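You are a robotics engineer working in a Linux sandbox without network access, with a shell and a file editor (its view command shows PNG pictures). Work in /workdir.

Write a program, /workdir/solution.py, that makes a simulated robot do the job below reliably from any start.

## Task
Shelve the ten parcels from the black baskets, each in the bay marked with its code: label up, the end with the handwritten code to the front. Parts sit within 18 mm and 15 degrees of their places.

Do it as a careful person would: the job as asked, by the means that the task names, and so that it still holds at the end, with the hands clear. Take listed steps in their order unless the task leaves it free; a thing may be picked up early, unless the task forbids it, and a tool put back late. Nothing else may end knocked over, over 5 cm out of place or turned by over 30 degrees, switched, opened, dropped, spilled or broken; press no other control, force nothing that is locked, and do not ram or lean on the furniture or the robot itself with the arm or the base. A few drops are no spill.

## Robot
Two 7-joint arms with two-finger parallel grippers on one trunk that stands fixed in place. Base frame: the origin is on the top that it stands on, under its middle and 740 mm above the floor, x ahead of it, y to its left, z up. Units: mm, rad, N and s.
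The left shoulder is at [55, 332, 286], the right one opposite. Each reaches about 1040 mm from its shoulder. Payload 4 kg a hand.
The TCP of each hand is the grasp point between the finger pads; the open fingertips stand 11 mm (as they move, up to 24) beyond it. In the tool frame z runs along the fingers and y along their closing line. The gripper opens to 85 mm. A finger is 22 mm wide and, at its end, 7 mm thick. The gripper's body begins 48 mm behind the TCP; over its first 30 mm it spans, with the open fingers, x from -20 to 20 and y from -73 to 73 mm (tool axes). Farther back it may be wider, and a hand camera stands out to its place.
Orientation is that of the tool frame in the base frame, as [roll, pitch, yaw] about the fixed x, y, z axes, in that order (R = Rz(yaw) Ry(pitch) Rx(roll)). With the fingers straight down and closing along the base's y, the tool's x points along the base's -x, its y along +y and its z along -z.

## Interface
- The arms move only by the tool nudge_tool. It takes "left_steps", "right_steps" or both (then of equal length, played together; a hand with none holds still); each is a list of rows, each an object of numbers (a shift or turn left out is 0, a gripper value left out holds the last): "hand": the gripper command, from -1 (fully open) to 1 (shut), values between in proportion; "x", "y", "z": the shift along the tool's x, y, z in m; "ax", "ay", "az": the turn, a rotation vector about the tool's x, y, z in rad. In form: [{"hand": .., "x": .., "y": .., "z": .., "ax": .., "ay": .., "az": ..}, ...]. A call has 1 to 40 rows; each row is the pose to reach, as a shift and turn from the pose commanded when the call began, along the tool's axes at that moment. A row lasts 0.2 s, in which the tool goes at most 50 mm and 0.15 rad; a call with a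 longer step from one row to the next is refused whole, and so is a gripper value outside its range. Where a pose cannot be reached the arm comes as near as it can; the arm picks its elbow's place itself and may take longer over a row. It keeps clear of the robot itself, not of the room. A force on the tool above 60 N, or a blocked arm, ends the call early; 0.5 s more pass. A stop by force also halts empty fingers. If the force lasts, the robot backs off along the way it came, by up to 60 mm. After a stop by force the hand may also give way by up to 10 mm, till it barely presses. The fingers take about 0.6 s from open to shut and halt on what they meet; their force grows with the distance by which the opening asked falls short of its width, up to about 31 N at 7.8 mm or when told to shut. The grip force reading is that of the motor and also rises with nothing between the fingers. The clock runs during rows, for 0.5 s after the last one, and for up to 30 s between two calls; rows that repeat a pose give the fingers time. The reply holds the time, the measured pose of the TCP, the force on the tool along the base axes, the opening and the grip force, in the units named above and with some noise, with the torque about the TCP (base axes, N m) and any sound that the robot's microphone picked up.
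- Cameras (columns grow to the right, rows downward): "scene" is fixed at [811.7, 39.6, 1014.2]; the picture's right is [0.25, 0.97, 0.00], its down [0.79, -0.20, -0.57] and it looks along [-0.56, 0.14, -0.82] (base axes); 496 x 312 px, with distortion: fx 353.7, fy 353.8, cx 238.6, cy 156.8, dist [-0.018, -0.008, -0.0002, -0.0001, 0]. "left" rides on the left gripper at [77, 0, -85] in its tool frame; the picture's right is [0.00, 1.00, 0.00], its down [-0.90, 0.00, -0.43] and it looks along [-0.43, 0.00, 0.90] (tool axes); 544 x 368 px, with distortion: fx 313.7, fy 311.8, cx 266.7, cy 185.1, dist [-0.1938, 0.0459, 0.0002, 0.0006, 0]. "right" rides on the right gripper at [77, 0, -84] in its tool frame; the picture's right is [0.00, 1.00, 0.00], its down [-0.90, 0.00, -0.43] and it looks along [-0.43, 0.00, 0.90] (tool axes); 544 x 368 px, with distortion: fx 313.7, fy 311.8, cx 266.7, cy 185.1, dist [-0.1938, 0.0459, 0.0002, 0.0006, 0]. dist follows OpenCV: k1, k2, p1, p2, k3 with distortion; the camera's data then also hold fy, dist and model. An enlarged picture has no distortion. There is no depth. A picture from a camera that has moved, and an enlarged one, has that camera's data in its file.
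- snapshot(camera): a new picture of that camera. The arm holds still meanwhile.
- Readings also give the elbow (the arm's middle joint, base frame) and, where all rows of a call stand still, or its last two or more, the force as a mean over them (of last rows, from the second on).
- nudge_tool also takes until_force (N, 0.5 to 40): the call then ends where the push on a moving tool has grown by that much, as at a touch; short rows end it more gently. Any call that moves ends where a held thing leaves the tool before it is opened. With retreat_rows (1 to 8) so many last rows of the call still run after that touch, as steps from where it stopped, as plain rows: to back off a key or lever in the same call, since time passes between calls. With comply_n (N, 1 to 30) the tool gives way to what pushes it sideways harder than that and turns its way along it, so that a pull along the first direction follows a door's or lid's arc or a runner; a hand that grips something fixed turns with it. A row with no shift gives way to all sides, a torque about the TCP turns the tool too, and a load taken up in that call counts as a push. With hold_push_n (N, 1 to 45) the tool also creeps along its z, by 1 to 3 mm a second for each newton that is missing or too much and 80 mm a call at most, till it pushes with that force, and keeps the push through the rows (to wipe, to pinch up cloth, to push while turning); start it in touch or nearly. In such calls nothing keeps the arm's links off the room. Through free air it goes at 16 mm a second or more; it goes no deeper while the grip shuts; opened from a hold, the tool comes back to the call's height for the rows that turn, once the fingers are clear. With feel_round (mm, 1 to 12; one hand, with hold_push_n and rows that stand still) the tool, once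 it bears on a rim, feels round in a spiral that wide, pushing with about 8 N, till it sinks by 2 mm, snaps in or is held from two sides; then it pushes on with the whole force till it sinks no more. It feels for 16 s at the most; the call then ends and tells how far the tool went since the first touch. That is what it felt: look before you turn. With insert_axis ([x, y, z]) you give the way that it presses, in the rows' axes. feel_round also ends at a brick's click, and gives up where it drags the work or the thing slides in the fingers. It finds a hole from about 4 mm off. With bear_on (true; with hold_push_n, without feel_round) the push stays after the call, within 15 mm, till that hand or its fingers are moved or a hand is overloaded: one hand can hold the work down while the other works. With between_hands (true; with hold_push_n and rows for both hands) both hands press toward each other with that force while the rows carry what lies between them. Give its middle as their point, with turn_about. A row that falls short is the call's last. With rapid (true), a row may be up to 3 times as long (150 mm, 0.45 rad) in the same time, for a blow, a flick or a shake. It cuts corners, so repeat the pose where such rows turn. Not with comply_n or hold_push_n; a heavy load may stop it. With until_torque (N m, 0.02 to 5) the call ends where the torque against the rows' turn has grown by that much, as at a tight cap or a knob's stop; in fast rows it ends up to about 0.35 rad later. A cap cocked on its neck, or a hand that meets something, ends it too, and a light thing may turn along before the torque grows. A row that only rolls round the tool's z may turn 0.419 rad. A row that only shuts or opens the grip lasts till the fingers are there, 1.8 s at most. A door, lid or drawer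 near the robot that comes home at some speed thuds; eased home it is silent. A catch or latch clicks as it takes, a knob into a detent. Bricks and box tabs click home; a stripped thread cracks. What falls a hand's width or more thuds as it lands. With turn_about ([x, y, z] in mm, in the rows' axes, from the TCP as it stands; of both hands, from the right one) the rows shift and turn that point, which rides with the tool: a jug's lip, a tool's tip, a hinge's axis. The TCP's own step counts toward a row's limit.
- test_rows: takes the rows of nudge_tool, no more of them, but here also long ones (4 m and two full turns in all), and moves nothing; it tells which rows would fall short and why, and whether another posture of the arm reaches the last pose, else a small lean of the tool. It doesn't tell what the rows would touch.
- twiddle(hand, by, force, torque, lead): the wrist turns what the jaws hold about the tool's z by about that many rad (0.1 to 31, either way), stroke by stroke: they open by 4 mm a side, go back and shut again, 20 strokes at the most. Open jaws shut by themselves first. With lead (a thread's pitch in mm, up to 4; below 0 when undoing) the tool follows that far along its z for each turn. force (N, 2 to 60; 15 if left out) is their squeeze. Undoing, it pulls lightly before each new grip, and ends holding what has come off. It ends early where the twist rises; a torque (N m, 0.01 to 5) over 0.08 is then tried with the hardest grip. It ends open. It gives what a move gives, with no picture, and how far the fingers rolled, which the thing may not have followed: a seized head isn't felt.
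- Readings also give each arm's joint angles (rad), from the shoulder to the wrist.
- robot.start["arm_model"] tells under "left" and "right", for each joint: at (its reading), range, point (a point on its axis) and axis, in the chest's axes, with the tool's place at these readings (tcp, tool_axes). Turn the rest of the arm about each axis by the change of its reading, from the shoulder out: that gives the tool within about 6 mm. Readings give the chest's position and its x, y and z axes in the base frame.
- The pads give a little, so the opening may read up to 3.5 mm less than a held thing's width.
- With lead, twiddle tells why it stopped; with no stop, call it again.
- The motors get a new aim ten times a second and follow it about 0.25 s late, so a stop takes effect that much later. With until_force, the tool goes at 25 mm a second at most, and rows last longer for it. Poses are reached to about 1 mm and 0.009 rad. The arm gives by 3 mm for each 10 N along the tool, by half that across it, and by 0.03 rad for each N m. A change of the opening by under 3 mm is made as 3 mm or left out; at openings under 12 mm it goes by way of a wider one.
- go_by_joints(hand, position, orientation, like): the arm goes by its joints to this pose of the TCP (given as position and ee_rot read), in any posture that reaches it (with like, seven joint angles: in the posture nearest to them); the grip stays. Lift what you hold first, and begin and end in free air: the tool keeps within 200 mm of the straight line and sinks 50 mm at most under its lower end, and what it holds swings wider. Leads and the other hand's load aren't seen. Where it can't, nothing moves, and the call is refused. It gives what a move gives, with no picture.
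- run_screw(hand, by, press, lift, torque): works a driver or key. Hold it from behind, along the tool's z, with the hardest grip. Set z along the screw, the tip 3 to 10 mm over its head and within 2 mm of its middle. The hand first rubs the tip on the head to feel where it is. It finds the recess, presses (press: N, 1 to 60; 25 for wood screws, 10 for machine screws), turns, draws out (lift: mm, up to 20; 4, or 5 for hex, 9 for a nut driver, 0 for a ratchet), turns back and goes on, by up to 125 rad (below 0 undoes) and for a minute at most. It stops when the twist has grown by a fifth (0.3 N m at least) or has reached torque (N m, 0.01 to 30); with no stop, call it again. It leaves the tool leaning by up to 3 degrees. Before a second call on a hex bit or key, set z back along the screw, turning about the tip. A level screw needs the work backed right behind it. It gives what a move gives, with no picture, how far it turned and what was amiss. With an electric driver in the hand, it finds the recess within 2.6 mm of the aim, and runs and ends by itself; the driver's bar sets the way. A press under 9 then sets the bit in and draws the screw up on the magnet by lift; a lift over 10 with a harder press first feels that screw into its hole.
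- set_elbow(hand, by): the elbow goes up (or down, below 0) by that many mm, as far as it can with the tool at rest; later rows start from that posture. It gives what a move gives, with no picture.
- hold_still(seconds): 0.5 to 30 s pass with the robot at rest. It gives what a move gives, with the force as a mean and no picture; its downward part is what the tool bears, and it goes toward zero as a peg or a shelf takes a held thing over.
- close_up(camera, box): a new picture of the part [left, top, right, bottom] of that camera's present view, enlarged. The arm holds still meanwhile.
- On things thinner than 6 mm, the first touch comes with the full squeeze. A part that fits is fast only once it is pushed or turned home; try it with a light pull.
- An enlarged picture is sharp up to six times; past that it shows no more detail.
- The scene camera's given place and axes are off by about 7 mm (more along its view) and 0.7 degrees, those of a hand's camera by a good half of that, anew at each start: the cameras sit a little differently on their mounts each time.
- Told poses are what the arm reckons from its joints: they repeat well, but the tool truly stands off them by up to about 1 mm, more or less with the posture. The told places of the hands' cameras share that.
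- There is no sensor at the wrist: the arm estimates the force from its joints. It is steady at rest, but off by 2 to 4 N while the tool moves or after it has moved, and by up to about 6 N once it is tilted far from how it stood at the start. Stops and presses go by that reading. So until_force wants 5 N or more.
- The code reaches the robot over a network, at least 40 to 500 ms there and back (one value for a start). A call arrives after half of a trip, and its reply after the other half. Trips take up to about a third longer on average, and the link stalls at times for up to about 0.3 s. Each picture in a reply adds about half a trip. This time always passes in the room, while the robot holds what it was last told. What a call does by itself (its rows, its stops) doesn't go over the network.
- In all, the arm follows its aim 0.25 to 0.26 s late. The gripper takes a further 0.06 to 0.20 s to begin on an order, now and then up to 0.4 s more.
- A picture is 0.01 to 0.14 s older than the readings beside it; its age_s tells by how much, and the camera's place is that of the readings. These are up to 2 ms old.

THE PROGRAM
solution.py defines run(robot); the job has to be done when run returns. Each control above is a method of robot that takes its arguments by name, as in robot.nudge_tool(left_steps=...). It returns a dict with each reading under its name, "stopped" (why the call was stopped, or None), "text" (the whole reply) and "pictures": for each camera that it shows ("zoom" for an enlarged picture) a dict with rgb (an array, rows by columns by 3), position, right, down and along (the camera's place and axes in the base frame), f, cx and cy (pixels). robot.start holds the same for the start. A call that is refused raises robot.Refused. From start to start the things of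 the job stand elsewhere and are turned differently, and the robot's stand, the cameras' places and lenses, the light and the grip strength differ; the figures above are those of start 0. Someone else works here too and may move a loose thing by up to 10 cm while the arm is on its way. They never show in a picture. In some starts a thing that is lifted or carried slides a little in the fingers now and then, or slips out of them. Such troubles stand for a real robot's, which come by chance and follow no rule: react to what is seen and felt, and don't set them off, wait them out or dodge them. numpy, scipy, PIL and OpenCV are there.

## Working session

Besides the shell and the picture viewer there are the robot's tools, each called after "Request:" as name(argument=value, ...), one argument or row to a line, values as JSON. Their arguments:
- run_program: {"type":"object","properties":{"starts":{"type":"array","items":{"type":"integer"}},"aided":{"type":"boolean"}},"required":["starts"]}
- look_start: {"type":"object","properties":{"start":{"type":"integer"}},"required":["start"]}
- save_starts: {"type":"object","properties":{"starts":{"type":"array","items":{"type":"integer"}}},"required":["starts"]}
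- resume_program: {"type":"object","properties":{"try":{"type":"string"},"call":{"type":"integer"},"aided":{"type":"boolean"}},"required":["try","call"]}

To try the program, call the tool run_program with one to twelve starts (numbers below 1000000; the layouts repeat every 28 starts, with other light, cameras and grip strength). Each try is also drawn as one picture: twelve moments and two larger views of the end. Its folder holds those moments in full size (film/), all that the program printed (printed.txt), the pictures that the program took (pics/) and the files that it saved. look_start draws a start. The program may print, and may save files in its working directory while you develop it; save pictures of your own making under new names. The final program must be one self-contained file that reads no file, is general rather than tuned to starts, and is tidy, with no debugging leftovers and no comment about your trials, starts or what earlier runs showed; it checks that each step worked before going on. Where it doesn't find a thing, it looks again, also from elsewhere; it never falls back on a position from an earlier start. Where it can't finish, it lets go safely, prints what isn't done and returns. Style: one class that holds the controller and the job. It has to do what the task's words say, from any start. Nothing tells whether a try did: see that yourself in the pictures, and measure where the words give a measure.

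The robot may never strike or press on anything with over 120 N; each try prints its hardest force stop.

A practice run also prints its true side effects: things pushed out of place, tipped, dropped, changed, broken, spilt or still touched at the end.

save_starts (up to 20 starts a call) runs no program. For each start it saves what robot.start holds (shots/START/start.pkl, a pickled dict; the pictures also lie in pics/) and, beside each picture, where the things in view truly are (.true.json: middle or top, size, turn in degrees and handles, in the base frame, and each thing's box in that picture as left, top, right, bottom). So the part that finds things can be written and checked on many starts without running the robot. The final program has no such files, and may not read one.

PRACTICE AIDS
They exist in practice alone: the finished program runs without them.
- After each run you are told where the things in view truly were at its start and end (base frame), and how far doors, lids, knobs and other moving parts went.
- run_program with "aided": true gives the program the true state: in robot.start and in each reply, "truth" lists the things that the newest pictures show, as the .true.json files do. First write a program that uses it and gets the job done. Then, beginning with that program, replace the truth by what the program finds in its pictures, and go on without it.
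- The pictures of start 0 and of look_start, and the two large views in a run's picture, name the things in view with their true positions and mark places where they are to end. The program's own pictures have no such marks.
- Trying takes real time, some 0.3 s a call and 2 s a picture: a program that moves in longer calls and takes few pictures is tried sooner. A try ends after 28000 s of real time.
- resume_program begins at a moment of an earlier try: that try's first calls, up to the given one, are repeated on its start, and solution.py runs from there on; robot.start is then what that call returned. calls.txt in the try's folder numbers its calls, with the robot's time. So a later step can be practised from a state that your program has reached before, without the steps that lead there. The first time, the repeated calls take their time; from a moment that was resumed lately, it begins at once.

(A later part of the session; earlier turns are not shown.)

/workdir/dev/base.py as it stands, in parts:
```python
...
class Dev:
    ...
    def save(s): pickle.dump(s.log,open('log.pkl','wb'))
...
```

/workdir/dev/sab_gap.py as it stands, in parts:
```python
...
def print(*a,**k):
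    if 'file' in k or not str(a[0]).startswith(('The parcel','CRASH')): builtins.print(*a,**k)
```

```bash
cd /workdir && sed -n 931,1356p solution.py
```

```text
        for point in [basket.centre if basket else near] + self.lookouts(near):
            view = self.overview(point)
            self.recognise(view, point)
            if self.sideways(point):
                self.note_basket(view, point)
            for _ in range(2):
                stray = None if parcel.located else self.stray_cardboard(view, np.r_[point[:2], USUAL_TOP], 300)
                if stray is None:
                    break
                offset, point = np.linalg.norm((stray.mean(axis=0) - view.place)[:2]), stray.mean(axis=0)
                if offset < 50:
                    break
                view = self.overview(point)
                self.recognise(view, point)
            if parcel.located:
                self.look_closer(parcel)
            elif stray is not None:
                self.inspect(parcel, point)
            if parcel.located:
                return

    def seat(self, parcel):
        """How the parcel sits in the hand, as its pose in the tool frame; None if its label doesn't show there."""
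        view, (position, axes), hits = self.snapshot(), self.pose(), []
        image, pattern = [cv2.GaussianBlur(a, (0, 0), 1.2) for a in (view.paper, parcel.texture)]
        size = np.multiply(pattern.shape, TEXTURE_STEP) + [80, 4]
        for pitch, height in itertools.product(np.radians(range(-48, 49, 8)), range(-26, 23, 4)):
            plane = axes @ FLIP @ turn([0, pitch, 0])
            centre = position + plane[:, 2] * height
            strip = print_on(self.sample(view, image, grid(centre, plane, size, TEXTURE_STEP))[0])
            score, shift = best_match(cv2.GaussianBlur(strip, (0, 0), 1.2), pattern)
            hits.append((score, centre + plane[:, :2] @ shift * TEXTURE_STEP, plane))
        fit = self.fit_label(parcel, view, IN_GRIP, max(hits, key=lambda hit: hit[0])[1:], (2, 1.2))
        return ((fit.centre - position) @ axes, axes.T @ fit.axes) if fit.score > 0.85 else None

    def goal(self, parcel):
        """The parcel's pose in its bay: in the middle, and a little off the back rim."""
        ahead = 0.25 * (BAY_DEPTH - parcel.size[0]) / 2 - BAY_SETBACK
        offset = parcel.bay.offset * [1, 1, 0] + [ahead, 0, parcel.bay.shelf + parcel.size[2]]
        return self.rack.front + heading(self.rack.yaw) @ offset, heading(self.rack.yaw)

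    def in_bay(self, parcel):
        goal, goal_axes = self.goal(parcel)
        return parcel.located and np.linalg.norm(parcel.centre - goal) < 8 \
            and np.linalg.norm(rotvec(goal_axes.T @ parcel.axes)) < 0.14

    def check_rack(self):
        """Look once more at both tiers, and search for whatever is no longer in its bay."""
        doubtful = []
        for back, _, shelf in TIERS:
            tier = self.rack.front + heading(self.rack.yaw) @ [-back - BAY_SETBACK, 0, shelf]
            self.aim(tier + heading(self.rack.yaw) @ [100, 0, 310], self.rack.yaw, 0.1)
            view = self.snapshot()
            for parcel in self.parcels:
                if parcel.bay.shelf == shelf and self.in_bay(parcel):
                    fit = self.fit_label(parcel, view, FLAT, (parcel.centre, parcel.axes))
                    if fit.score > 0.88:
                        parcel.centre, parcel.axes = fit.centre, fit.axes
                    else:
                        doubtful.append(parcel)
        for parcel in doubtful:
            self.look_for(parcel, parcel.centre)

    # ------------------------------------------------------------------ planning

    def tall_blocks(self):
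        """The wall, the robot's mast and the bases of its arms."""
        return [block((ELBOW_LIMIT - 150, 0), 0, 200, 3000, 2000), block((-10, 0), 0, 50, 50, 2000)] \
            + [block(model["point"][0], 0, 100, 100, 350) for model in self.robot.start["arm_model"].values()]

    def fixed_blocks(self):
        """The table, the foot of the mast, the rack with its dividers and rims, and the baskets' walls."""
        table = BASKET_FLOOR if self.rack else TIERS[-1][2] + DIVIDER_HEIGHT
        blocks = [block((0, 0), 0, 3000, 3000, table), block((0, 0), 0, 156, 56, 102)]
        for back, _, shelf in TIERS if self.rack else ():
            yaw, width = self.rack.yaw, BAY_PITCH * BAYS_PER_TIER
            middle = self.rack.front + heading(yaw) @ [-back - BAY_SETBACK, 0, 0]
            blocks.append(block(middle, yaw, 2 * BAY_SETBACK + 2, width + 12, shelf))
            blocks.append(block(middle - heading(yaw)[:, 0] * BAY_SETBACK, yaw, 4, width, shelf + DIVIDER_HEIGHT))
            for side in np.linspace(-width / 2, width / 2, BAYS_PER_TIER + 1):
                blocks.append(block(middle + heading(yaw)[:, 1] * side, yaw, BAY_DEPTH, 4, shelf + DIVIDER_HEIGHT))
        for basket, side in itertools.product(self.baskets, range(4)):
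            yaw = basket.yaw + side * np.pi / 2
            middle = basket.centre + heading(yaw)[:, 0] * (BASKET_SIZE[side % 2] - BASKET_WALL) / 2
            blocks.append(block(middle, yaw, BASKET_WALL, BASKET_SIZE[1 - side % 2], BASKET_RIM))
        return blocks

    def low_blocks(self, but=()):
        """All that the hand can pass over, but for some parcels."""
        return self.fixed_blocks() + [self.parcel_block(p) for p in self.parcels
                                      if p.located and not any(p is other for other in but)]

    def corners(self, parcel, margin=0):
        """Points round the parcel, in its own frame."""
        shares = itertools.product((-0.5, -0.25, 0, 0.25, 0.5), (-0.5, 0, 0.5), (-0.5, 0.5))
        return np.array(list(shares)) * (parcel.size + 2 * margin) - UP * parcel.size[2] / 2

    def parcel_block(self, parcel, pose=None):
        centre, axes = pose or (parcel.centre, parcel.axes)
        yaw = yaw_of(axes[:, [np.argmin(abs(axes[2]))]])
        points = self.corners(parcel) @ axes.T @ heading(yaw)
        low, high = points.min(axis=0), points.max(axis=0)
        return block(centre + heading(yaw) @ (low + high) / 2, yaw, *(high - low)[:2], centre[2] + high[2])

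    def grips(self, axes, width, places):
        """Grips with these axes at each (TCP, cost), with the fingers opened more or less and off centre or not."""
        return [SimpleNamespace(at=at, axes=axes, width=width, gap=min(width + spare, FULL_GAP), aside=aside,
                                cost=cost + 3 / (spare / 2 - abs(aside)) + abs(aside) / 10, watched=False)
                for at, cost in places
                for spare, aside in ((20, 0), (14, 0), (9, 0), (6, 0), (16, 4.5), (16, -4.5), (10, 2.5), (10, -2.5))]

    def usual_grips(self, parcel):
        """Grips from above on a parcel's sides, with its label in the camera's view."""
        reach = tip_reach(parcel.size[1] - 2)
        places = [(np.array([along, 0, reach - depth]), ((30 - depth) / 8) ** 2 + (along / 10) ** 2)
                  for depth in (30, 26, 22, 18, 14, 10) for along in (0, 7, -7, 14, -14, 22, -22)]
        grips = self.grips(FLIP, parcel.size[1], places)
        for grip in grips:
            grip.watched = True
        return grips

    def hands(self, grips, pose, parting=False):
        """The hand's outline for each grip on a parcel in this pose, as it comes down and shuts or as it lets go."""
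        outlines = [hand_outline(g.width + 8) if parting
                    else np.vstack([hand_outline(g.gap) + [0, g.aside, 0], hand_outline(g.width)[:24]]) for g in grips]
        return np.array([g.at + outline @ g.axes.T for g, outline in zip(grips, outlines)]) @ pose[1].T + pose[0]

    def waiting(self):
        return [p for p in self.parcels if p.located and p.tries < MOST_TRIES and not self.in_bay(p)]

    def plan(self, parcels):
        """The next move straight into a bay, from the order that leaves the fingers the most room; or None."""
        ready = [p for p in parcels if p.axes[2, 2] > 0.9 and len(p.balked) < 2]
        fixed = self.low_blocks(but=ready) + self.tall_blocks()
        before = [self.parcel_block(p) for p in ready]
        after = [self.parcel_block(p, self.goal(p)) for p in ready]

        def crowding(points, blocks):
            room = clearance(points, blocks)
            return np.where(room > 0.5, np.maximum(0, 5 - room) ** 2 / 4, BLOCKED)

        tables = []
        for parcel in ready:
            grips, pose, goal = self.usual_grips(parcel), (parcel.centre, parcel.axes), self.goal(parcel)
            taking, leaving = self.hands(grips, pose), self.hands(grips, goal, parting=True)
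            top = self.corners(parcel, -8)[1::2] + 12 * UP
            bodies = np.vstack([pose[0] + top @ pose[1].T, goal[0] + (top - UP * (parcel.size[2] - 15)) @ goal[1].T])
            both = np.concatenate([taking, leaving, np.broadcast_to(bodies, (len(grips), *bodies.shape))], axis=1)
            tables.append((grips, [grip.cost for grip in grips] + crowding(both, fixed + parcel.shunned).max(axis=1),
                           crowding(both, before), crowding(both, after)))

        def step(number, left):
            """The cost and the grip of taking this parcel first of those left, and those left after it."""
            rest, gone = tuple(n for n in left if n != number), [n for n in range(len(ready)) if n not in left]
            grips, cost, unmoved, moved = tables[number]
            total = cost + unmoved[:, rest].sum(axis=1) + moved[:, gone].sum(axis=1)
            return total.min(), grips[total.argmin()], rest

        @functools.lru_cache(maxsize=None)
        def least(left):
            return min((cost + least(rest) for cost, _, rest in (step(n, left) for n in left)), default=0)

        moves = []
        for number, parcel in enumerate(ready):
            cost, grip, rest = step(number, range(len(ready)))
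            if cost < BLOCKED:
                away = np.linalg.norm(parcel.centre - self.pose()[0])
                moves.append((cost + least(rest) + away / 1000, parcel, grip, self.goal(parcel)))
        return min(moves, key=lambda move: move[0])[1:] if moves else None

    def rescue_grips(self, parcel, pose, blocks):
        """The free grips on a parcel however it lies, each with the side that it can turn up; the best first."""
        upward, grips = pose[1][2], []
        for closing, way in itertools.product((1, 2), (1, -1)):
            if abs(upward[closing]) > 0.75:
                continue
            across, vertical = way * np.eye(3)[closing], max((0, 3 - closing), key=lambda n: abs(upward[n]))
            top = np.sign(upward[vertical]) * np.eye(3)[vertical]
            side = np.cross(across, top)
            high, wide = abs(top) @ parcel.size / 2, abs(side) @ parcel.size / 2
            leans = [(lean, False) for lean in (0, 0.4, -0.4, 0.75, -0.75, 0.95, -0.95)]
            for lean, turning in leans + [(lean, True) for lean in (0.62, -0.62, 0.78, -0.78, 0.95, -0.95)]:
                offsets = [np.sign(lean) * max(wide - 20, 30 - wide)] if turning else np.linspace(-1, 1, 7) * (wide - 4)
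                places = [(top * (high - sink) + side * offset - UP * parcel.size[2] / 2,
                           ((14 - sink) / 8) ** 2 + (offset / 15) ** 2 + 2 * abs(abs(lean) - 0.78 * turning))
                          for sink in (14, 8, 1, -6) for offset in offsets]
                along = -np.cos(lean) * top - np.sin(lean) * side
                axes = np.array([np.cross(across, along), across, along]).T
                for grip in self.grips(axes, parcel.size[closing], places):
                    grip.top = np.sign(lean) * side if turning else top
                    if upward @ along < -0.5 and turns_to_go(grip.top) + turning <= turns_to_go(top):
                        grips.append(grip)
        if not grips:
            return []
        for grip, grip.room in zip(grips, clearance(self.hands(grips, pose), blocks).min(axis=1)):
            grip.cost += max(0, 8 - grip.room) ** 2 / 4 if grip.room > 0 else BLOCKED
        best = {}
        for grip in sorted(grips, key=lambda grip: grip.cost + 15 * turns_to_go(grip.top)):
            if grip.cost < BLOCKED:
                best.setdefault((*grip.axes.flat, *grip.top), grip)
        return list(best.values())

    def reaches(self, position, axes):
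        """Whether the arm can come down to this pose from high above it, with its elbow well off the wall."""
        joints = self.posture(position + 200 * UP, axes)
        if joints is None or self.posture(position, axes) is None:
            return False
        path = self.foresee(joints, [(position + height * UP, axes) for height in range(180, -1, -20)])
        return path.elbow_room > 30 and abs(path.joints[2]) < 1.3 and not (path.cramped or path.wound)

    def open_places(self, parcel, grip, blocks):
        """Poses in the baskets in which this grip can set the parcel down, those with the most room first."""
        upright = np.array([np.cross(grip.axes[:, 1], grip.top), grip.axes[:, 1], grip.top])
        places = []
        for basket, along, across, yaw in itertools.product(
                self.baskets, (0, 50, -50, 100, -100), (0, 30, -30), np.radians(range(0, 360, 30))):
            axes = heading(basket.yaw + yaw) @ upright
            middle = basket.centre + heading(basket.yaw) @ [along, across, 0]
            middle[2] = BASKET_FLOOR + abs(grip.top) @ parcel.size / 2
            pose = middle + axes[:, 2] * parcel.size[2] / 2, axes
            hand = clearance(self.hands([grip], pose, parting=True)[0], blocks).min()
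            body = clearance((pose[0] + self.corners(parcel) @ axes.T) * [1, 1, 0] + UP * BASKET_RIM, blocks).min()
            if min(hand, body) > 6:
                away = np.linalg.norm(middle - parcel.centre)
                places.append((away / 50 + np.hypot(along, across) / 30 - min(hand, 20) - body - axes[0, 0], pose))
        return [pose for _, pose in sorted(places, key=lambda place: place[0])]

    def plan_rescue(self, parcels):
        """A move that brings a tumbled or hemmed-in parcel into the open, nearer to label up if it can; or None."""
        for parcel in sorted(parcels, key=lambda p: (p.axes[2, 2] > 0.9, -p.centre[2])):
            pose, blocks = (parcel.centre, parcel.axes), self.low_blocks(but=[parcel]) + self.tall_blocks()
            for grip in self.rescue_grips(parcel, pose, blocks + parcel.shunned):
                if any(np.allclose(grip.axes, axes) for axes in parcel.balked) \
                        or not self.reaches(*tool_pose(pose, grip)):
                    continue
                for place in self.open_places(parcel, grip, blocks)[:40]:
                    to_go = turns_to_go(grip.top)
                    if self.reaches(*tool_pose(place, grip)) and (to_go == 0 or any(
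                            turns_to_go(then.top) < to_go and self.reaches(*tool_pose(place, then))
                            for then in self.rescue_grips(parcel, place, blocks))):
                        return parcel, grip, place
        return None

    def pusher(self, box, side, shift, blocks):
        """A pose behind a side of a parcel's box from which the shut fingers are free to push by shift; or None."""
        yaw, poses = box[2] + side * np.pi / 2, []
        back = np.array([box[0], box[1], box[5]]) - (box[3 + side % 2] + FINGER + PUSH_RUN_UP) * heading(yaw)[:, 0]
        for sense, lean, aside, depth in itertools.product((1, -1), (0, .3, -.3, .55, -.55), (0, 8, -8), (34, 27, 20)):
            axes = downward(yaw + sense * np.pi / 2, lean)
            position = back + heading(yaw) @ [0, aside, -depth] - axes[:, 2] * tip_reach(0)
            hand = position + hand_outline(0) @ axes.T
            room = min(*clearance(sweep(hand, 150 * UP), blocks + [box]), *clearance(sweep(hand, shift), blocks))
            if room > 3:
                poses.append((4 * abs(lean) + abs(aside) / 3 - depth / 8 - min(room, 8), (position, axes)))
        return next((pose for _, pose in sorted(poses, key=lambda pair: pair[0])[:8]
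                     if self.reaches(*pose) and self.reaches(pose[0] + shift, pose[1])), None)

    def plan_push(self, parcels):
        """The shortest push that should slide a parcel to where it can be gripped; or None."""
        slants, foot = (0, 0.2, -0.2, 0.4, -0.4), self.arm_foot()
        for parcel, distance, side, slant in itertools.product(parcels, range(20, 241, 20), range(4), slants):
            blocks, box = self.low_blocks(but=[parcel]) + self.tall_blocks(), self.parcel_block(parcel)
            way = heading(box[2] + side * np.pi / 2 + slant)[:, 0]
            core, goal = parcel.centre + self.corners(parcel, -5) @ parcel.axes.T, box[:2] + distance * way[:2]
            if any(way @ other > 0.95 for other in parcel.jammed) \
                    or goal[0] > max(box[0], self.rack.front[0] + TABLE_AHEAD) \
                    or np.linalg.norm(goal - foot) < min(240, np.linalg.norm(box[:2] - foot)) \
                    or any(clearance(sweep(core, distance * way), blocks) + 2.5 < clearance(core, blocks).clip(max=7)):
                continue
            pose, shift = (parcel.centre + distance * way, parcel.axes), (PUSH_RUN_UP + distance) * way
            grips = self.rescue_grips(parcel, pose, blocks)
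            if any(grip.room > 3 and self.reaches(*tool_pose(pose, grip)) for grip in grips):
                if start := self.pusher(box, side, shift, blocks):
                    return parcel, *start, shift
        return None

    # ------------------------------------------------------------------ handling

    def approach(self, parcel, grip):
        """The tool's pose round the parcel, and that above it with the fingertips clear of all parcels near."""
        position, axes = tool_pose((parcel.centre, parcel.axes), grip)
        position = position + axes[:, 1] * grip.aside
        clear = 42 + max(self.parcel_block(p)[5] for p in self.parcels
                         if p.located and np.linalg.norm(p.centre - parcel.centre) < 125)
        rising = UP - axes[2, 1] * axes[:, 1]
        return (position, axes), (position + rising / rising[2] * (clear - position[2]), axes)

    def has_left(self, parcel, pose):
        shifts = self.corners(parcel) @ (parcel.axes - pose[1]).T + parcel.centre - pose[0]
        return np.linalg.norm(shifts, axis=1).max() > 6

    def take(self, parcel, grip):
        """Grip the parcel. True if it is in the hand; otherwise the hand is clear and the parcel looked up anew."""
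        planned = parcel.centre, parcel.axes
        around, above = self.approach(parcel, grip)
        if not self.travel(*above, above[0][2] - around[0][2]):
            return False
        self.set_gap(grip.gap)
        if grip.watched and not self.refresh(parcel, self.snapshot()):
            self.look_for(parcel, planned[0])
            return False
        if self.has_left(parcel, planned):
            return False
        around, above = self.approach(parcel, grip)
        if self.line(*above) and (self.gently(*around) or not grip.watched and self.is_at(*around)):
            self.set_gap(grip.width - 5)
            if not self.holds():
                self.set_gap(grip.width - 12)
            if self.holds() and (self.gap() < grip.width + 2.2 or self.lowest_tip() > BASKET_RIM):
                return True
            if self.holds():
                # More than the parcel is in the jaws, perhaps a basket's wall: next time stay over its rim.
                parcel.shunned = [block(parcel.centre, 0, 400, 400, BASKET_RIM + 1)]
            self.set_gap(grip.gap)
        self.line(*above)
        self.look_for(parcel, parcel.centre)
        return False

    def set_down(self, parcel, grip, first_seat, pose):
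        """Carry the held parcel to a pose and lower it till it rests there. True if it does."""
        (position, axes), hover = tool_pose(pose, grip), 36 if grip.watched else 65
        if not any(self.travel(position + hover * UP, axes, hover) for _ in range(2) if self.holds()):
            return False
        seat = first_seat and self.seat(parcel)
        if seat:
            # The squeezed label looks a little farther off than it is, in both pictures alike.
            bias = np.clip(first_seat[0] + grip.at @ grip.axes, -4, 4)
            axes = axes @ turn([0, rotvec(first_seat[1] @ seat[1].T)[1], 0])
            position = pose[0] - axes @ ((seat[0] - bias) * [1, 0, 1])
            self.line(position + 22 * UP, axes)
        if self.holds() and self.gently(position + 6 * UP, axes):
            self.line(position - 5 * UP, axes, 2.0, until_force=6)
        rest = self.pose()[0]
        if self.holds() and rest[2] - position[2] < (8 if seat else 25 if grip.watched else 55):
            return True
        self.line(rest + 40 * UP, axes)
        return False

    def move(self, parcel, grip, goal):
        """Take a parcel to a pose, or else back to where it was, and see where it ends up."""
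        parcel.tries += 1
        planned = parcel.centre, parcel.axes
        if not self.take(parcel, grip):
            parcel.balked += [] if self.has_left(parcel, planned) else [grip.axes]
            return
        seat = self.seat(parcel) if grip.watched else None
        origin, corners = (parcel.centre, parcel.axes), (self.corners(parcel) - grip.at) @ grip.axes
        parcel.located = False
        swings = [0] if grip.watched else [-0.6, -0.3, 0, 0.3, 0.6]  # an off-centre grip lets the parcel swing
        self.load = np.vstack([corners] + [corners @ turn([0, swing, 0]) + [0, 0, SLIDE] for swing in swings])
        rest = next((pose for pose in (goal, origin) if self.holds() and self.set_down(parcel, grip, seat, pose)), None)
        if not self.holds():
            print(f"The parcel for {parcel.bay.name} slipped out of the fingers.")
        elif rest is None:
            self.gently(self.pose()[0] * [1, 1, 0], self.pose()[1])
        self.set_gap(self.gap() + 9)
        self.load = NO_LOAD
        position, axes = self.pose()
        self.line(position + 62 * UP, axes)
        if rest is origin:
            parcel.balked.append(grip.axes)
        else:
            parcel.balked, parcel.shunned, parcel.jammed = [], [], []
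        if rest:
            (parcel.centre, parcel.axes), parcel.located = rest, True
        if not (rest and grip.watched and self.refresh(parcel, self.snapshot())):
            self.look_for(parcel, position)

    def push(self, parcel, position, axes, shift):
        """Slide a parcel with the shut fingers, no harder than a touch, and see where it ends up."""
        parcel.tries += 1
        planned, free = (parcel.centre, parcel.axes), False
        way, height = shift / np.linalg.norm(shift), self.parcel_block(parcel)[5] + 70
        if self.travel(raised(position, height), axes, height - position[2]):
            self.set_gap(0)
            if self.gently(position, axes):
                free = self.gently(position + shift, axes)
                self.line(self.pose()[0] - PUSH_RUN_UP * way, axes)
            self.line(raised(self.pose()[0], height + 40), axes)
        self.look_for(parcel, parcel.centre)
        if self.has_left(parcel, planned):
            parcel.balked, parcel.shunned = [], []
        if not (free and self.has_left(parcel, planned)):
            parcel.jammed.append(way)

    def advance(self):
        """Make the next move, if there is one. Parcels outside the baskets come first, before others hem them in."""
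        waiting = self.waiting()
        astray = [p for p in waiting if self.basket_at(p.centre, 15) is None]
        fresh = [p for p in astray if len(p.balked) < 2 + 2 * len(p.jammed)]  # pushes and grips take turns
        for plan, parcels, act in ((self.plan, astray, self.move), (self.plan_rescue, fresh, self.move),
                                   (self.plan, waiting, self.move), (self.plan_push, astray, self.push),
                                   (self.plan_rescue, waiting, self.move), (self.plan_push, waiting, self.push)):
            if step := plan(parcels):
                act(*step)
                return True
        return False

    def run(self):
        for shift in (0, 45):
            if len(self.parcels) < PARCEL_COUNT:
                self.survey(shift)
        for _ in range(3):
            while self.advance():
                pass
            if self.parcels:
                self.check_rack()
            if all(map(self.in_bay, self.parcels)):
                break
            for parcel in self.parcels:
                parcel.balked = []
                if not self.in_bay(parcel):
                    self.look_for(parcel, parcel.centre)
        self.park()
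        self.report()

    def report(self):
        if not self.bays:
            print("Not done: the rack was not found, so no parcel is shelved.")
        for bay in self.bays:
            if not any(parcel.bay is bay and self.in_bay(parcel) for parcel in self.parcels):
                print(f"Not done: the parcel for {bay.name} is not in its place.")


def run(robot):
    ParcelShelver(robot).run()
```

Request:
run_program(
  starts=[75,76,77,78,79,80,81,82,83,84,85,86],
)

```text
start 75: the program ran to its end; ended at 542 s after 276 calls; force stops 0; side effects: none; picture: runs/034_start75/film.png
truly, at the start (base frame, mm): coded parcel middle [390.0, -707.0, 35.0], turned 93.0 degrees; coded parcel middle [391.0, -614.0, 28.0], turned -92.0 degrees; coded parcel middle [275.0, -666.0, 39.0], turned -176.0 degrees; coded parcel middle [190.0, -718.0, 32.0], turned 166.0 degrees; coded parcel middle [160.0, -620.0, 27.0], turned 89.0 degrees; coded parcel middle [382.0, 15.0, 37.0], turned -88.0 degrees; coded parcel middle [384.0, 108.0, 33.0], turned 86.0 degrees; coded parcel middle [266.0, 60.0, 30.0], turned 3.0 degrees; coded parcel middle [152.0, 16.0, 36.0], turned 93.0 degrees; coded parcel middle [151.0, 109.0, 26.0], turned -94.0 degrees; sorting basket middle [266.0, 62.0, 17.0], turned 90.0 degrees; sorting basket middle [275.0, -664.0, 17.0], turned 91.0 degrees
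truly, at the end (base frame, mm): coded parcel middle [215.0, -300.0, 166.0], turned 89.0 degrees; coded parcel middle [358.0, -144.0, 64.0], turned 91.0 degrees; coded parcel middle [356.0, -378.0, 75.0], turned 90.0 degrees; coded parcel middle [218.0, -456.0, 163.0], turned 89.0 degrees; coded parcel middle [356.0, -300.0, 63.0], turned 91.0 degrees; coded parcel middle [217.0, -144.0, 168.0], turned 89.0 degrees; coded parcel middle [359.0, -455.0, 69.0], turned 88.0 degrees; coded parcel middle [215.0, -378.0, 161.0], turned 92.0 degrees; coded parcel middle [358.0, -222.0, 72.0], turned 90.0 degrees; coded parcel middle [217.0, -222.0, 157.0], turned 89.0 degrees; sorting basket middle [275.0, -664.0, 17.0], turned 91.0 degrees
The parcel for bay 5 of tier 2 slipped out of the fingers.
The parcel for bay 5 of tier 2 slipped out of the fingers.
The parcel for bay 5 of tier 2 slipped out of the fingers.

start 76: the program ran to its end; ended at 423 s after 237 calls; force stops 0; side effects: none; picture: runs/034_start76/film.png
truly, at the start (base frame, mm): coded parcel middle [314.0, -637.0, 35.0], turned 95.0 degrees; coded parcel middle [311.0, -544.0, 28.0], turned -90.0 degrees; coded parcel middle [197.0, -601.0, 39.0], turned -174.0 degrees; coded parcel middle [87.0, -652.0, 32.0], turned -83.0 degrees; coded parcel middle [81.0, -559.0, 27.0], turned 91.0 degrees; coded parcel middle [385.0, 59.0, 37.0], turned -91.0 degrees; coded parcel middle [391.0, 151.0, 33.0], turned 83.0 degrees; coded parcel middle [271.0, 109.0, 30.0], turned 0.0 degrees; coded parcel middle [155.0, 71.0, 36.0], turned 90.0 degrees; coded parcel middle [158.0, 164.0, 26.0], turned -97.0 degrees; sorting basket middle [197.0, -599.0, 17.0], turned 93.0 degrees
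truly, at the end (base frame, mm): coded parcel middle [216.0, -251.0, 166.0], turned 88.0 degrees; coded parcel middle [357.0, -94.0, 64.0], turned 91.0 degrees; coded parcel middle [357.0, -328.0, 75.0], turned 89.0 degrees; coded parcel middle [218.0, -406.0, 163.0], turned 89.0 degrees; coded parcel middle [356.0, -250.0, 63.0], turned 92.0 degrees; coded parcel middle [218.0, -94.0, 168.0], turned 90.0 degrees; coded parcel middle [361.0, -406.0, 69.0], turned 90.0 degrees; coded parcel middle [216.0, -328.0, 161.0], turned 90.0 degrees; coded parcel middle [358.0, -172.0, 72.0], turned 90.0 degrees; coded parcel middle [217.0, -173.0, 157.0], turned 88.0 degrees; sorting basket middle [197.0, -599.0, 17.0], turned 93.0 degrees

start 77: the program ran to its end; ended at 457 s after 216 calls; force stops 0; side effects: none; picture: runs/034_start77/film.png
truly, at the start (base frame, mm): coded parcel middle [341.0, -777.0, 35.0], turned 90.0 degrees; coded parcel middle [347.0, -684.0, 28.0], turned -95.0 degrees; coded parcel middle [229.0, -730.0, 39.0], turned -179.0 degrees; coded parcel middle [114.0, -771.0, 32.0], turned -88.0 degrees; coded parcel middle [116.0, -678.0, 27.0], turned 86.0 degrees; coded parcel middle [371.0, -6.0, 37.0], turned -86.0 degrees; coded parcel middle [371.0, 87.0, 33.0], turned 88.0 degrees; coded parcel middle [254.0, 35.0, 30.0], turned 5.0 degrees; coded parcel middle [142.0, -13.0, 36.0], turned 95.0 degrees; coded parcel middle [138.0, 80.0, 26.0], turned -92.0 degrees; sorting basket middle [229.0, -728.0, 17.0], turned 88.0 degrees; sorting basket middle [254.0, 37.0, 17.0], turned 92.0 degrees
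truly, at the end (base frame, mm): coded parcel middle [216.0, -350.0, 166.0], turned 89.0 degrees; coded parcel middle [359.0, -194.0, 64.0], turned 91.0 degrees; coded parcel middle [357.0, -428.0, 75.0], turned 89.0 degrees; coded parcel middle [220.0, -506.0, 163.0], turned 87.0 degrees; coded parcel middle [357.0, -350.0, 63.0], turned 91.0 degrees; coded parcel middle [218.0, -194.0, 168.0], turned 89.0 degrees; coded parcel middle [359.0, -506.0, 69.0], turned 88.0 degrees; coded parcel middle [216.0, -429.0, 161.0], turned 91.0 degrees; coded parcel middle [359.0, -272.0, 72.0], turned 90.0 degrees; coded parcel middle [218.0, -272.0, 157.0], turned 88.0 degrees; sorting basket middle [229.0, -728.0, 17.0], turned 88.0 degrees

start 78: the program ran to its end; ended at 596 s after 264 calls; force stops 0; side effects: none; picture: runs/034_start78/film.png
truly, at the start (base frame, mm): coded parcel middle [315.0, -746.0, 35.0], turned 88.0 degrees; coded parcel middle [325.0, -653.0, 28.0], turned -97.0 degrees; coded parcel middle [204.0, -694.0, 39.0], turned 179.0 degrees; coded parcel middle [72.0, -747.0, 32.0], turned 83.0 degrees; coded parcel middle [94.0, -638.0, 27.0], turned 84.0 degrees; coded parcel middle [377.0, -27.0, 37.0], turned -96.0 degrees; coded parcel middle [357.0, 68.0, 33.0], turned 1.0 degrees; coded parcel middle [268.0, 33.0, 30.0], turned -5.0 degrees; coded parcel middle [149.0, 5.0, 36.0], turned 85.0 degrees; coded parcel middle [153.0, 102.0, 26.0], turned -22.0 degrees; sorting basket middle [204.0, -692.0, 17.0], turned 86.0 degrees; sorting basket middle [268.0, 35.0, 17.0], turned 82.0 degrees
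truly, at the end (base frame, mm): coded parcel middle [215.0, -350.0, 166.0], turned 89.0 degrees; coded parcel middle [358.0, -192.0, 64.0], turned 90.0 degrees; coded parcel middle [357.0, -428.0, 75.0], turned 90.0 degrees; coded parcel middle [217.0, -507.0, 163.0], turned 90.0 degrees; coded parcel middle [355.0, -349.0, 63.0], turned 91.0 degrees; coded parcel middle [217.0, -193.0, 168.0], turned 90.0 degrees; coded parcel middle [359.0, -506.0, 69.0], turned 89.0 degrees; coded parcel middle [217.0, -428.0, 161.0], turned 90.0 degrees; coded parcel middle [356.0, -270.0, 72.0], turned 90.0 degrees; coded parcel middle [218.0, -271.0, 157.0], turned 89.0 degrees; sorting basket middle [205.0, -692.0, 17.0], turned 86.0 degrees
The parcel for bay 5 of tier 1 slipped out of the fingers.
The parcel for bay 2 of tier 1 slipped out of the fingers.
The parcel for bay 3 of tier 2 slipped out of the fingers.

start 79: the program ran to its end; ended at 461 s after 238 calls; force stops 0; side effects: none; picture: runs/034_start79/film.png
truly, at the start (base frame, mm): coded parcel middle [340.0, -769.0, 35.0], turned 92.0 degrees; coded parcel middle [342.0, -676.0, 28.0], turned -93.0 degrees; coded parcel middle [225.0, -727.0, 39.0], turned -177.0 degrees; coded parcel middle [113.0, -773.0, 32.0], turned -86.0 degrees; coded parcel middle [111.0, -680.0, 27.0], turned 88.0 degrees; coded parcel middle [429.0, -52.0, 37.0], turned -85.0 degrees; coded parcel middle [426.0, 41.0, 33.0], turned 89.0 degrees; coded parcel middle [294.0, -5.0, 30.0], turned 1.0 degrees; coded parcel middle [199.0, -62.0, 36.0], turned 96.0 degrees; coded parcel middle [194.0, 31.0, 26.0], turned -91.0 degrees; sorting basket middle [311.0, -10.0, 17.0], turned 93.0 degrees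; sorting basket middle [225.0, -725.0, 17.0], turned 90.0 degrees
truly, at the end (base frame, mm): coded parcel middle [216.0, -350.0, 166.0], turned 88.0 degrees; coded parcel middle [357.0, -194.0, 64.0], turned 91.0 degrees; coded parcel middle [356.0, -428.0, 75.0], turned 90.0 degrees; coded parcel middle [219.0, -506.0, 163.0], turned 89.0 degrees; coded parcel middle [355.0, -349.0, 63.0], turned 91.0 degrees; coded parcel middle [217.0, -192.0, 168.0], turned 90.0 degrees; coded parcel middle [358.0, -506.0, 69.0], turned 88.0 degrees; coded parcel middle [217.0, -427.0, 161.0], turned 91.0 degrees; coded parcel middle [357.0, -272.0, 72.0], turned 90.0 degrees; coded parcel middle [218.0, -271.0, 157.0], turned 89.0 degrees; sorting basket middle [225.0, -725.0, 17.0], turned 90.0 degrees

start 80: the program ran to its end; ended at 481 s after 249 calls; force stops 0; side effects: none; picture: runs/034_start80/film.png
truly, at the start (base frame, mm): coded parcel middle [407.0, -151.0, 35.0], turned 99.0 degrees; coded parcel middle [399.0, -59.0, 28.0], turned -86.0 degrees; coded parcel middle [289.0, -123.0, 39.0], turned -170.0 degrees; coded parcel middle [182.0, -182.0, 32.0], turned -79.0 degrees; coded parcel middle [170.0, -90.0, 27.0], turned 95.0 degrees; coded parcel middle [286.0, 586.0, 37.0], turned -83.0 degrees; coded parcel middle [279.0, 679.0, 33.0], turned 91.0 degrees; coded parcel middle [166.0, 621.0, 30.0], turned 8.0 degrees; coded parcel middle [57.0, 566.0, 36.0], turned 98.0 degrees; coded parcel middle [47.0, 659.0, 26.0], turned -89.0 degrees; sorting basket middle [166.0, 623.0, 17.0], turned 95.0 degrees; sorting basket middle [289.0, -121.0, 17.0], turned 97.0 degrees
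truly, at the end (base frame, mm): coded parcel middle [216.0, 250.0, 166.0], turned 88.0 degrees; coded parcel middle [358.0, 405.0, 64.0], turned 91.0 degrees; coded parcel middle [357.0, 172.0, 75.0], turned 89.0 degrees; coded parcel middle [220.0, 95.0, 163.0], turned 88.0 degrees; coded parcel middle [355.0, 251.0, 63.0], turned 90.0 degrees; coded parcel middle [218.0, 406.0, 168.0], turned 90.0 degrees; coded parcel middle [359.0, 94.0, 69.0], turned 90.0 degrees; coded parcel middle [216.0, 173.0, 161.0], turned 90.0 degrees; coded parcel middle [358.0, 328.0, 72.0], turned 90.0 degrees; coded parcel middle [219.0, 328.0, 157.0], turned 88.0 degrees; sorting basket middle [166.0, 622.0, 17.0], turned 95.0 degrees; label feeder middle [194.0, -925.0, 38.0], turned 90.0 degrees
The parcel for bay 5 of tier 2 slipped out of the fingers.

start 81: the program ran to its end; ended at 411 s after 223 calls; force stops 0; side effects: none; picture: runs/034_start81/film.png
truly, at the start (base frame, mm): coded parcel middle [352.0, -740.0, 35.0], turned 93.0 degrees; coded parcel middle [352.0, -647.0, 28.0], turned -92.0 degrees; coded parcel middle [237.0, -700.0, 39.0], turned -176.0 degrees; coded parcel middle [113.0, -726.0, 32.0], turned 82.0 degrees; coded parcel middle [134.0, -637.0, 27.0], turned 105.0 degrees; coded parcel middle [368.0, 17.0, 37.0], turned -100.0 degrees; coded parcel middle [388.0, 96.0, 33.0], turned 88.0 degrees; coded parcel middle [272.0, 42.0, 30.0], turned 5.0 degrees; coded parcel middle [160.0, -6.0, 36.0], turned 95.0 degrees; coded parcel middle [155.0, 86.0, 26.0], turned -92.0 degrees; sorting basket middle [237.0, -698.0, 17.0], turned 91.0 degrees; sorting basket middle [272.0, 44.0, 17.0], turned 92.0 degrees
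truly, at the end (base frame, mm): coded parcel middle [216.0, -350.0, 166.0], turned 88.0 degrees; coded parcel middle [358.0, -194.0, 64.0], turned 91.0 degrees; coded parcel middle [357.0, -428.0, 75.0], turned 89.0 degrees; coded parcel middle [218.0, -507.0, 163.0], turned 89.0 degrees; coded parcel middle [355.0, -350.0, 63.0], turned 92.0 degrees; coded parcel middle [218.0, -193.0, 168.0], turned 90.0 degrees; coded parcel middle [359.0, -506.0, 69.0], turned 88.0 degrees; coded parcel middle [216.0, -428.0, 161.0], turned 92.0 degrees; coded parcel middle [357.0, -272.0, 72.0], turned 90.0 degrees; coded parcel middle [218.0, -272.0, 157.0], turned 89.0 degrees; sorting basket middle [237.0, -698.0, 17.0], turned 91.0 degrees

start 82: the program ran to its end; ended at 400 s after 218 calls; force stops 0; side effects: none; picture: runs/034_start82/film.png
truly, at the start (base frame, mm): coded parcel middle [403.0, -115.0, 35.0], turned 92.0 degrees; coded parcel middle [398.0, -41.0, 28.0], turned -89.0 degrees; coded parcel middle [285.0, -99.0, 39.0], turned -173.0 degrees; coded parcel middle [176.0, -152.0, 32.0], turned -82.0 degrees; coded parcel middle [168.0, -59.0, 27.0], turned 92.0 degrees; coded parcel middle [346.0, 627.0, 37.0], turned -72.0 degrees; coded parcel middle [322.0, 717.0, 33.0], turned 102.0 degrees; coded parcel middle [235.0, 647.0, 30.0], turned -163.0 degrees; coded parcel middle [124.0, 566.0, 36.0], turned 109.0 degrees; coded parcel middle [98.0, 655.0, 26.0], turned -78.0 degrees; sorting basket middle [221.0, 641.0, 17.0], turned 106.0 degrees; sorting basket middle [285.0, -97.0, 17.0], turned 94.0 degrees
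truly, at the end (base frame, mm): coded parcel middle [216.0, 249.0, 166.0], turned 88.0 degrees; coded parcel middle [357.0, 405.0, 64.0], turned 91.0 degrees; coded parcel middle [356.0, 171.0, 75.0], turned 89.0 degrees; coded parcel middle [219.0, 93.0, 163.0], turned 88.0 degrees; coded parcel middle [355.0, 249.0, 63.0], turned 91.0 degrees; coded parcel middle [218.0, 406.0, 168.0], turned 90.0 degrees; coded parcel middle [360.0, 93.0, 69.0], turned 89.0 degrees; coded parcel middle [216.0, 171.0, 161.0], turned 91.0 degrees; coded parcel middle [358.0, 327.0, 72.0], turned 90.0 degrees; coded parcel middle [218.0, 327.0, 157.0], turned 89.0 degrees; sorting basket middle [221.0, 641.0, 17.0], turned 106.0 degrees; label feeder middle [194.0, -925.0, 38.0], turned 90.0 degrees

start 83: the program ran to its end; ended at 452 s after 215 calls; force stops 0; side effects: none; picture: runs/034_start83/film.png
truly, at the start (base frame, mm): coded parcel middle [382.0, -756.0, 35.0], turned 99.0 degrees; coded parcel middle [374.0, -664.0, 28.0], turned -86.0 degrees; coded parcel middle [263.0, -727.0, 39.0], turned -170.0 degrees; coded parcel middle [156.0, -784.0, 32.0], turned -79.0 degrees; coded parcel middle [145.0, -692.0, 27.0], turned 95.0 degrees; coded parcel middle [387.0, -21.0, 37.0], turned -81.0 degrees; coded parcel middle [378.0, 71.0, 33.0], turned 93.0 degrees; coded parcel middle [266.0, 10.0, 30.0], turned 10.0 degrees; coded parcel middle [158.0, -47.0, 36.0], turned 100.0 degrees; coded parcel middle [147.0, 45.0, 26.0], turned -87.0 degrees; sorting basket middle [263.0, -725.0, 17.0], turned 97.0 degrees; sorting basket middle [266.0, 12.0, 17.0], turned 97.0 degrees
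truly, at the end (base frame, mm): coded parcel middle [215.0, -351.0, 166.0], turned 89.0 degrees; coded parcel middle [357.0, -194.0, 64.0], turned 91.0 degrees; coded parcel middle [357.0, -428.0, 75.0], turned 90.0 degrees; coded parcel middle [219.0, -507.0, 163.0], turned 89.0 degrees; coded parcel middle [356.0, -350.0, 63.0], turned 90.0 degrees; coded parcel middle [217.0, -194.0, 168.0], turned 90.0 degrees; coded parcel middle [358.0, -506.0, 69.0], turned 88.0 degrees; coded parcel middle [216.0, -428.0, 161.0], turned 92.0 degrees; coded parcel middle [357.0, -272.0, 72.0], turned 90.0 degrees; coded parcel middle [216.0, -272.0, 157.0], turned 89.0 degrees; sorting basket middle [263.0, -725.0, 17.0], turned 97.0 degrees

start 84: the program ran to its end; ended at 366 s after 217 calls; force stops 0; side effects: none; picture: runs/034_start84/film.png
truly, at the start (base frame, mm): coded parcel middle [404.0, -163.0, 35.0], turned -101.0 degrees; coded parcel middle [407.0, -81.0, 28.0], turned -93.0 degrees; coded parcel middle [290.0, -130.0, 39.0], turned -177.0 degrees; coded parcel middle [193.0, -165.0, 32.0], turned 101.0 degrees; coded parcel middle [176.0, -81.0, 27.0], turned 88.0 degrees; coded parcel middle [361.0, 601.0, 37.0], turned -79.0 degrees; coded parcel middle [349.0, 693.0, 33.0], turned 95.0 degrees; coded parcel middle [240.0, 627.0, 30.0], turned 12.0 degrees; coded parcel middle [134.0, 566.0, 36.0], turned 102.0 degrees; coded parcel middle [118.0, 658.0, 26.0], turned -85.0 degrees; sorting basket middle [239.0, 629.0, 17.0], turned 99.0 degrees; sorting basket middle [290.0, -128.0, 17.0], turned 90.0 degrees
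truly, at the end (base frame, mm): coded parcel middle [215.0, 250.0, 166.0], turned 88.0 degrees; coded parcel middle [359.0, 406.0, 64.0], turned 91.0 degrees; coded parcel middle [357.0, 172.0, 75.0], turned 89.0 degrees; coded parcel middle [219.0, 94.0, 163.0], turned 89.0 degrees; coded parcel middle [356.0, 250.0, 63.0], turned 91.0 degrees; coded parcel middle [217.0, 406.0, 168.0], turned 89.0 degrees; coded parcel middle [359.0, 94.0, 69.0], turned 89.0 degrees; coded parcel middle [216.0, 172.0, 161.0], turned 91.0 degrees; coded parcel middle [359.0, 328.0, 72.0], turned 90.0 degrees; coded parcel middle [218.0, 328.0, 157.0], turned 88.0 degrees; sorting basket middle [239.0, 629.0, 17.0], turned 99.0 degrees; label feeder middle [194.0, -925.0, 38.0], turned 90.0 degrees

start 85: the program ran to its end; ended at 392 s after 227 calls; force stops 0; side effects: none; picture: runs/034_start85/film.png
truly, at the start (base frame, mm): coded parcel middle [394.0, -202.0, 35.0], turned 83.0 degrees; coded parcel middle [413.0, -111.0, 28.0], turned -102.0 degrees; coded parcel middle [289.0, -141.0, 39.0], turned 174.0 degrees; coded parcel middle [170.0, -167.0, 32.0], turned -95.0 degrees; coded parcel middle [185.0, -75.0, 27.0], turned 79.0 degrees; coded parcel middle [365.0, 569.0, 37.0], turned -96.0 degrees; coded parcel middle [381.0, 660.0, 33.0], turned 78.0 degrees; coded parcel middle [257.0, 630.0, 30.0], turned -5.0 degrees; coded parcel middle [138.0, 603.0, 36.0], turned 85.0 degrees; coded parcel middle [150.0, 696.0, 26.0], turned -102.0 degrees; sorting basket middle [257.0, 632.0, 17.0], turned 82.0 degrees; sorting basket middle [289.0, -139.0, 17.0], turned 81.0 degrees
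truly, at the end (base frame, mm): coded parcel middle [216.0, 250.0, 166.0], turned 89.0 degrees; coded parcel middle [358.0, 406.0, 64.0], turned 91.0 degrees; coded parcel middle [356.0, 171.0, 75.0], turned 90.0 degrees; coded parcel middle [219.0, 94.0, 163.0], turned 89.0 degrees; coded parcel middle [356.0, 250.0, 63.0], turned 91.0 degrees; coded parcel middle [219.0, 407.0, 168.0], turned 90.0 degrees; coded parcel middle [358.0, 94.0, 69.0], turned 89.0 degrees; coded parcel middle [215.0, 171.0, 161.0], turned 91.0 degrees; coded parcel middle [359.0, 328.0, 72.0], turned 90.0 degrees; coded parcel middle [218.0, 328.0, 157.0], turned 89.0 degrees; sorting basket middle [257.0, 632.0, 17.0], turned 82.0 degrees; label feeder middle [194.0, -925.0, 38.0], turned 90.0 degrees

start 86: the program ran to its end; ended at 394 s after 216 calls; force stops 0; side effects: none; picture: runs/034_start86/film.png
truly, at the start (base frame, mm): coded parcel middle [348.0, -764.0, 35.0], turned 93.0 degrees; coded parcel middle [350.0, -671.0, 28.0], turned -92.0 degrees; coded parcel middle [234.0, -723.0, 39.0], turned -176.0 degrees; coded parcel middle [121.0, -771.0, 32.0], turned -85.0 degrees; coded parcel middle [119.0, -678.0, 27.0], turned 89.0 degrees; coded parcel middle [388.0, -23.0, 37.0], turned -91.0 degrees; coded parcel middle [394.0, 70.0, 33.0], turned 83.0 degrees; coded parcel middle [274.0, 27.0, 30.0], turned 0.0 degrees; coded parcel middle [158.0, -11.0, 36.0], turned 90.0 degrees; coded parcel middle [189.0, 80.0, 26.0], turned -97.0 degrees; sorting basket middle [234.0, -721.0, 17.0], turned 91.0 degrees; sorting basket middle [274.0, 29.0, 17.0], turned 87.0 degrees
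truly, at the end (base frame, mm): coded parcel middle [217.0, -350.0, 166.0], turned 89.0 degrees; coded parcel middle [359.0, -193.0, 64.0], turned 91.0 degrees; coded parcel middle [357.0, -427.0, 75.0], turned 90.0 degrees; coded parcel middle [220.0, -506.0, 163.0], turned 88.0 degrees; coded parcel middle [357.0, -349.0, 63.0], turned 91.0 degrees; coded parcel middle [218.0, -194.0, 168.0], turned 90.0 degrees; coded parcel middle [359.0, -506.0, 69.0], turned 89.0 degrees; coded parcel middle [218.0, -428.0, 161.0], turned 92.0 degrees; coded parcel middle [358.0, -272.0, 72.0], turned 90.0 degrees; coded parcel middle [219.0, -272.0, 157.0], turned 88.0 degrees; sorting basket middle [234.0, -721.0, 17.0], turned 91.0 degrees
```

```bash
cd /workdir && ls runs/034_start75/film | tail -5; python3 - <<'E'
from PIL import Image
import glob
for s in (75,78,80):
    im=Image.open(f'runs/034_start{s}/film.png'); print(s, im.size, sorted(glob.glob(f'runs/034_start{s}/pics/*.png'))[-2:])
ims=[[Image.open(p) for p in sorted(glob.glob(f'runs/034_start{s}/pics/*.png'))[-2:]] for s in (75,78,80)]
w,h=ims[0][0].size
out=Image.new('RGB',(2*w,3*h))
for r,row in enumerate(ims):
    for c,i in enumerate(row): out.paste(i,(c*w,r*h))
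out=out.resize((int(2*w*1.4),int(3*h*1.4)),Image.LANCZOS)
out.save('tmp/ends.png')
E
cmp solution.py dev/core_v4c.py && echo same
```

```text
07_230s.png
08_289s.png
09_366s.png
10_442s.png
11_542s.png
75 (1280, 1000) ['runs/034_start75/pics/313_right.png', 'runs/034_start75/pics/315_right.png']
78 (1280, 1000) ['runs/034_start78/pics/303_right.png', 'runs/034_start78/pics/305_right.png']
80 (1280, 1000) ['runs/034_start80/pics/286_left.png', 'runs/034_start80/pics/288_left.png']
same
```

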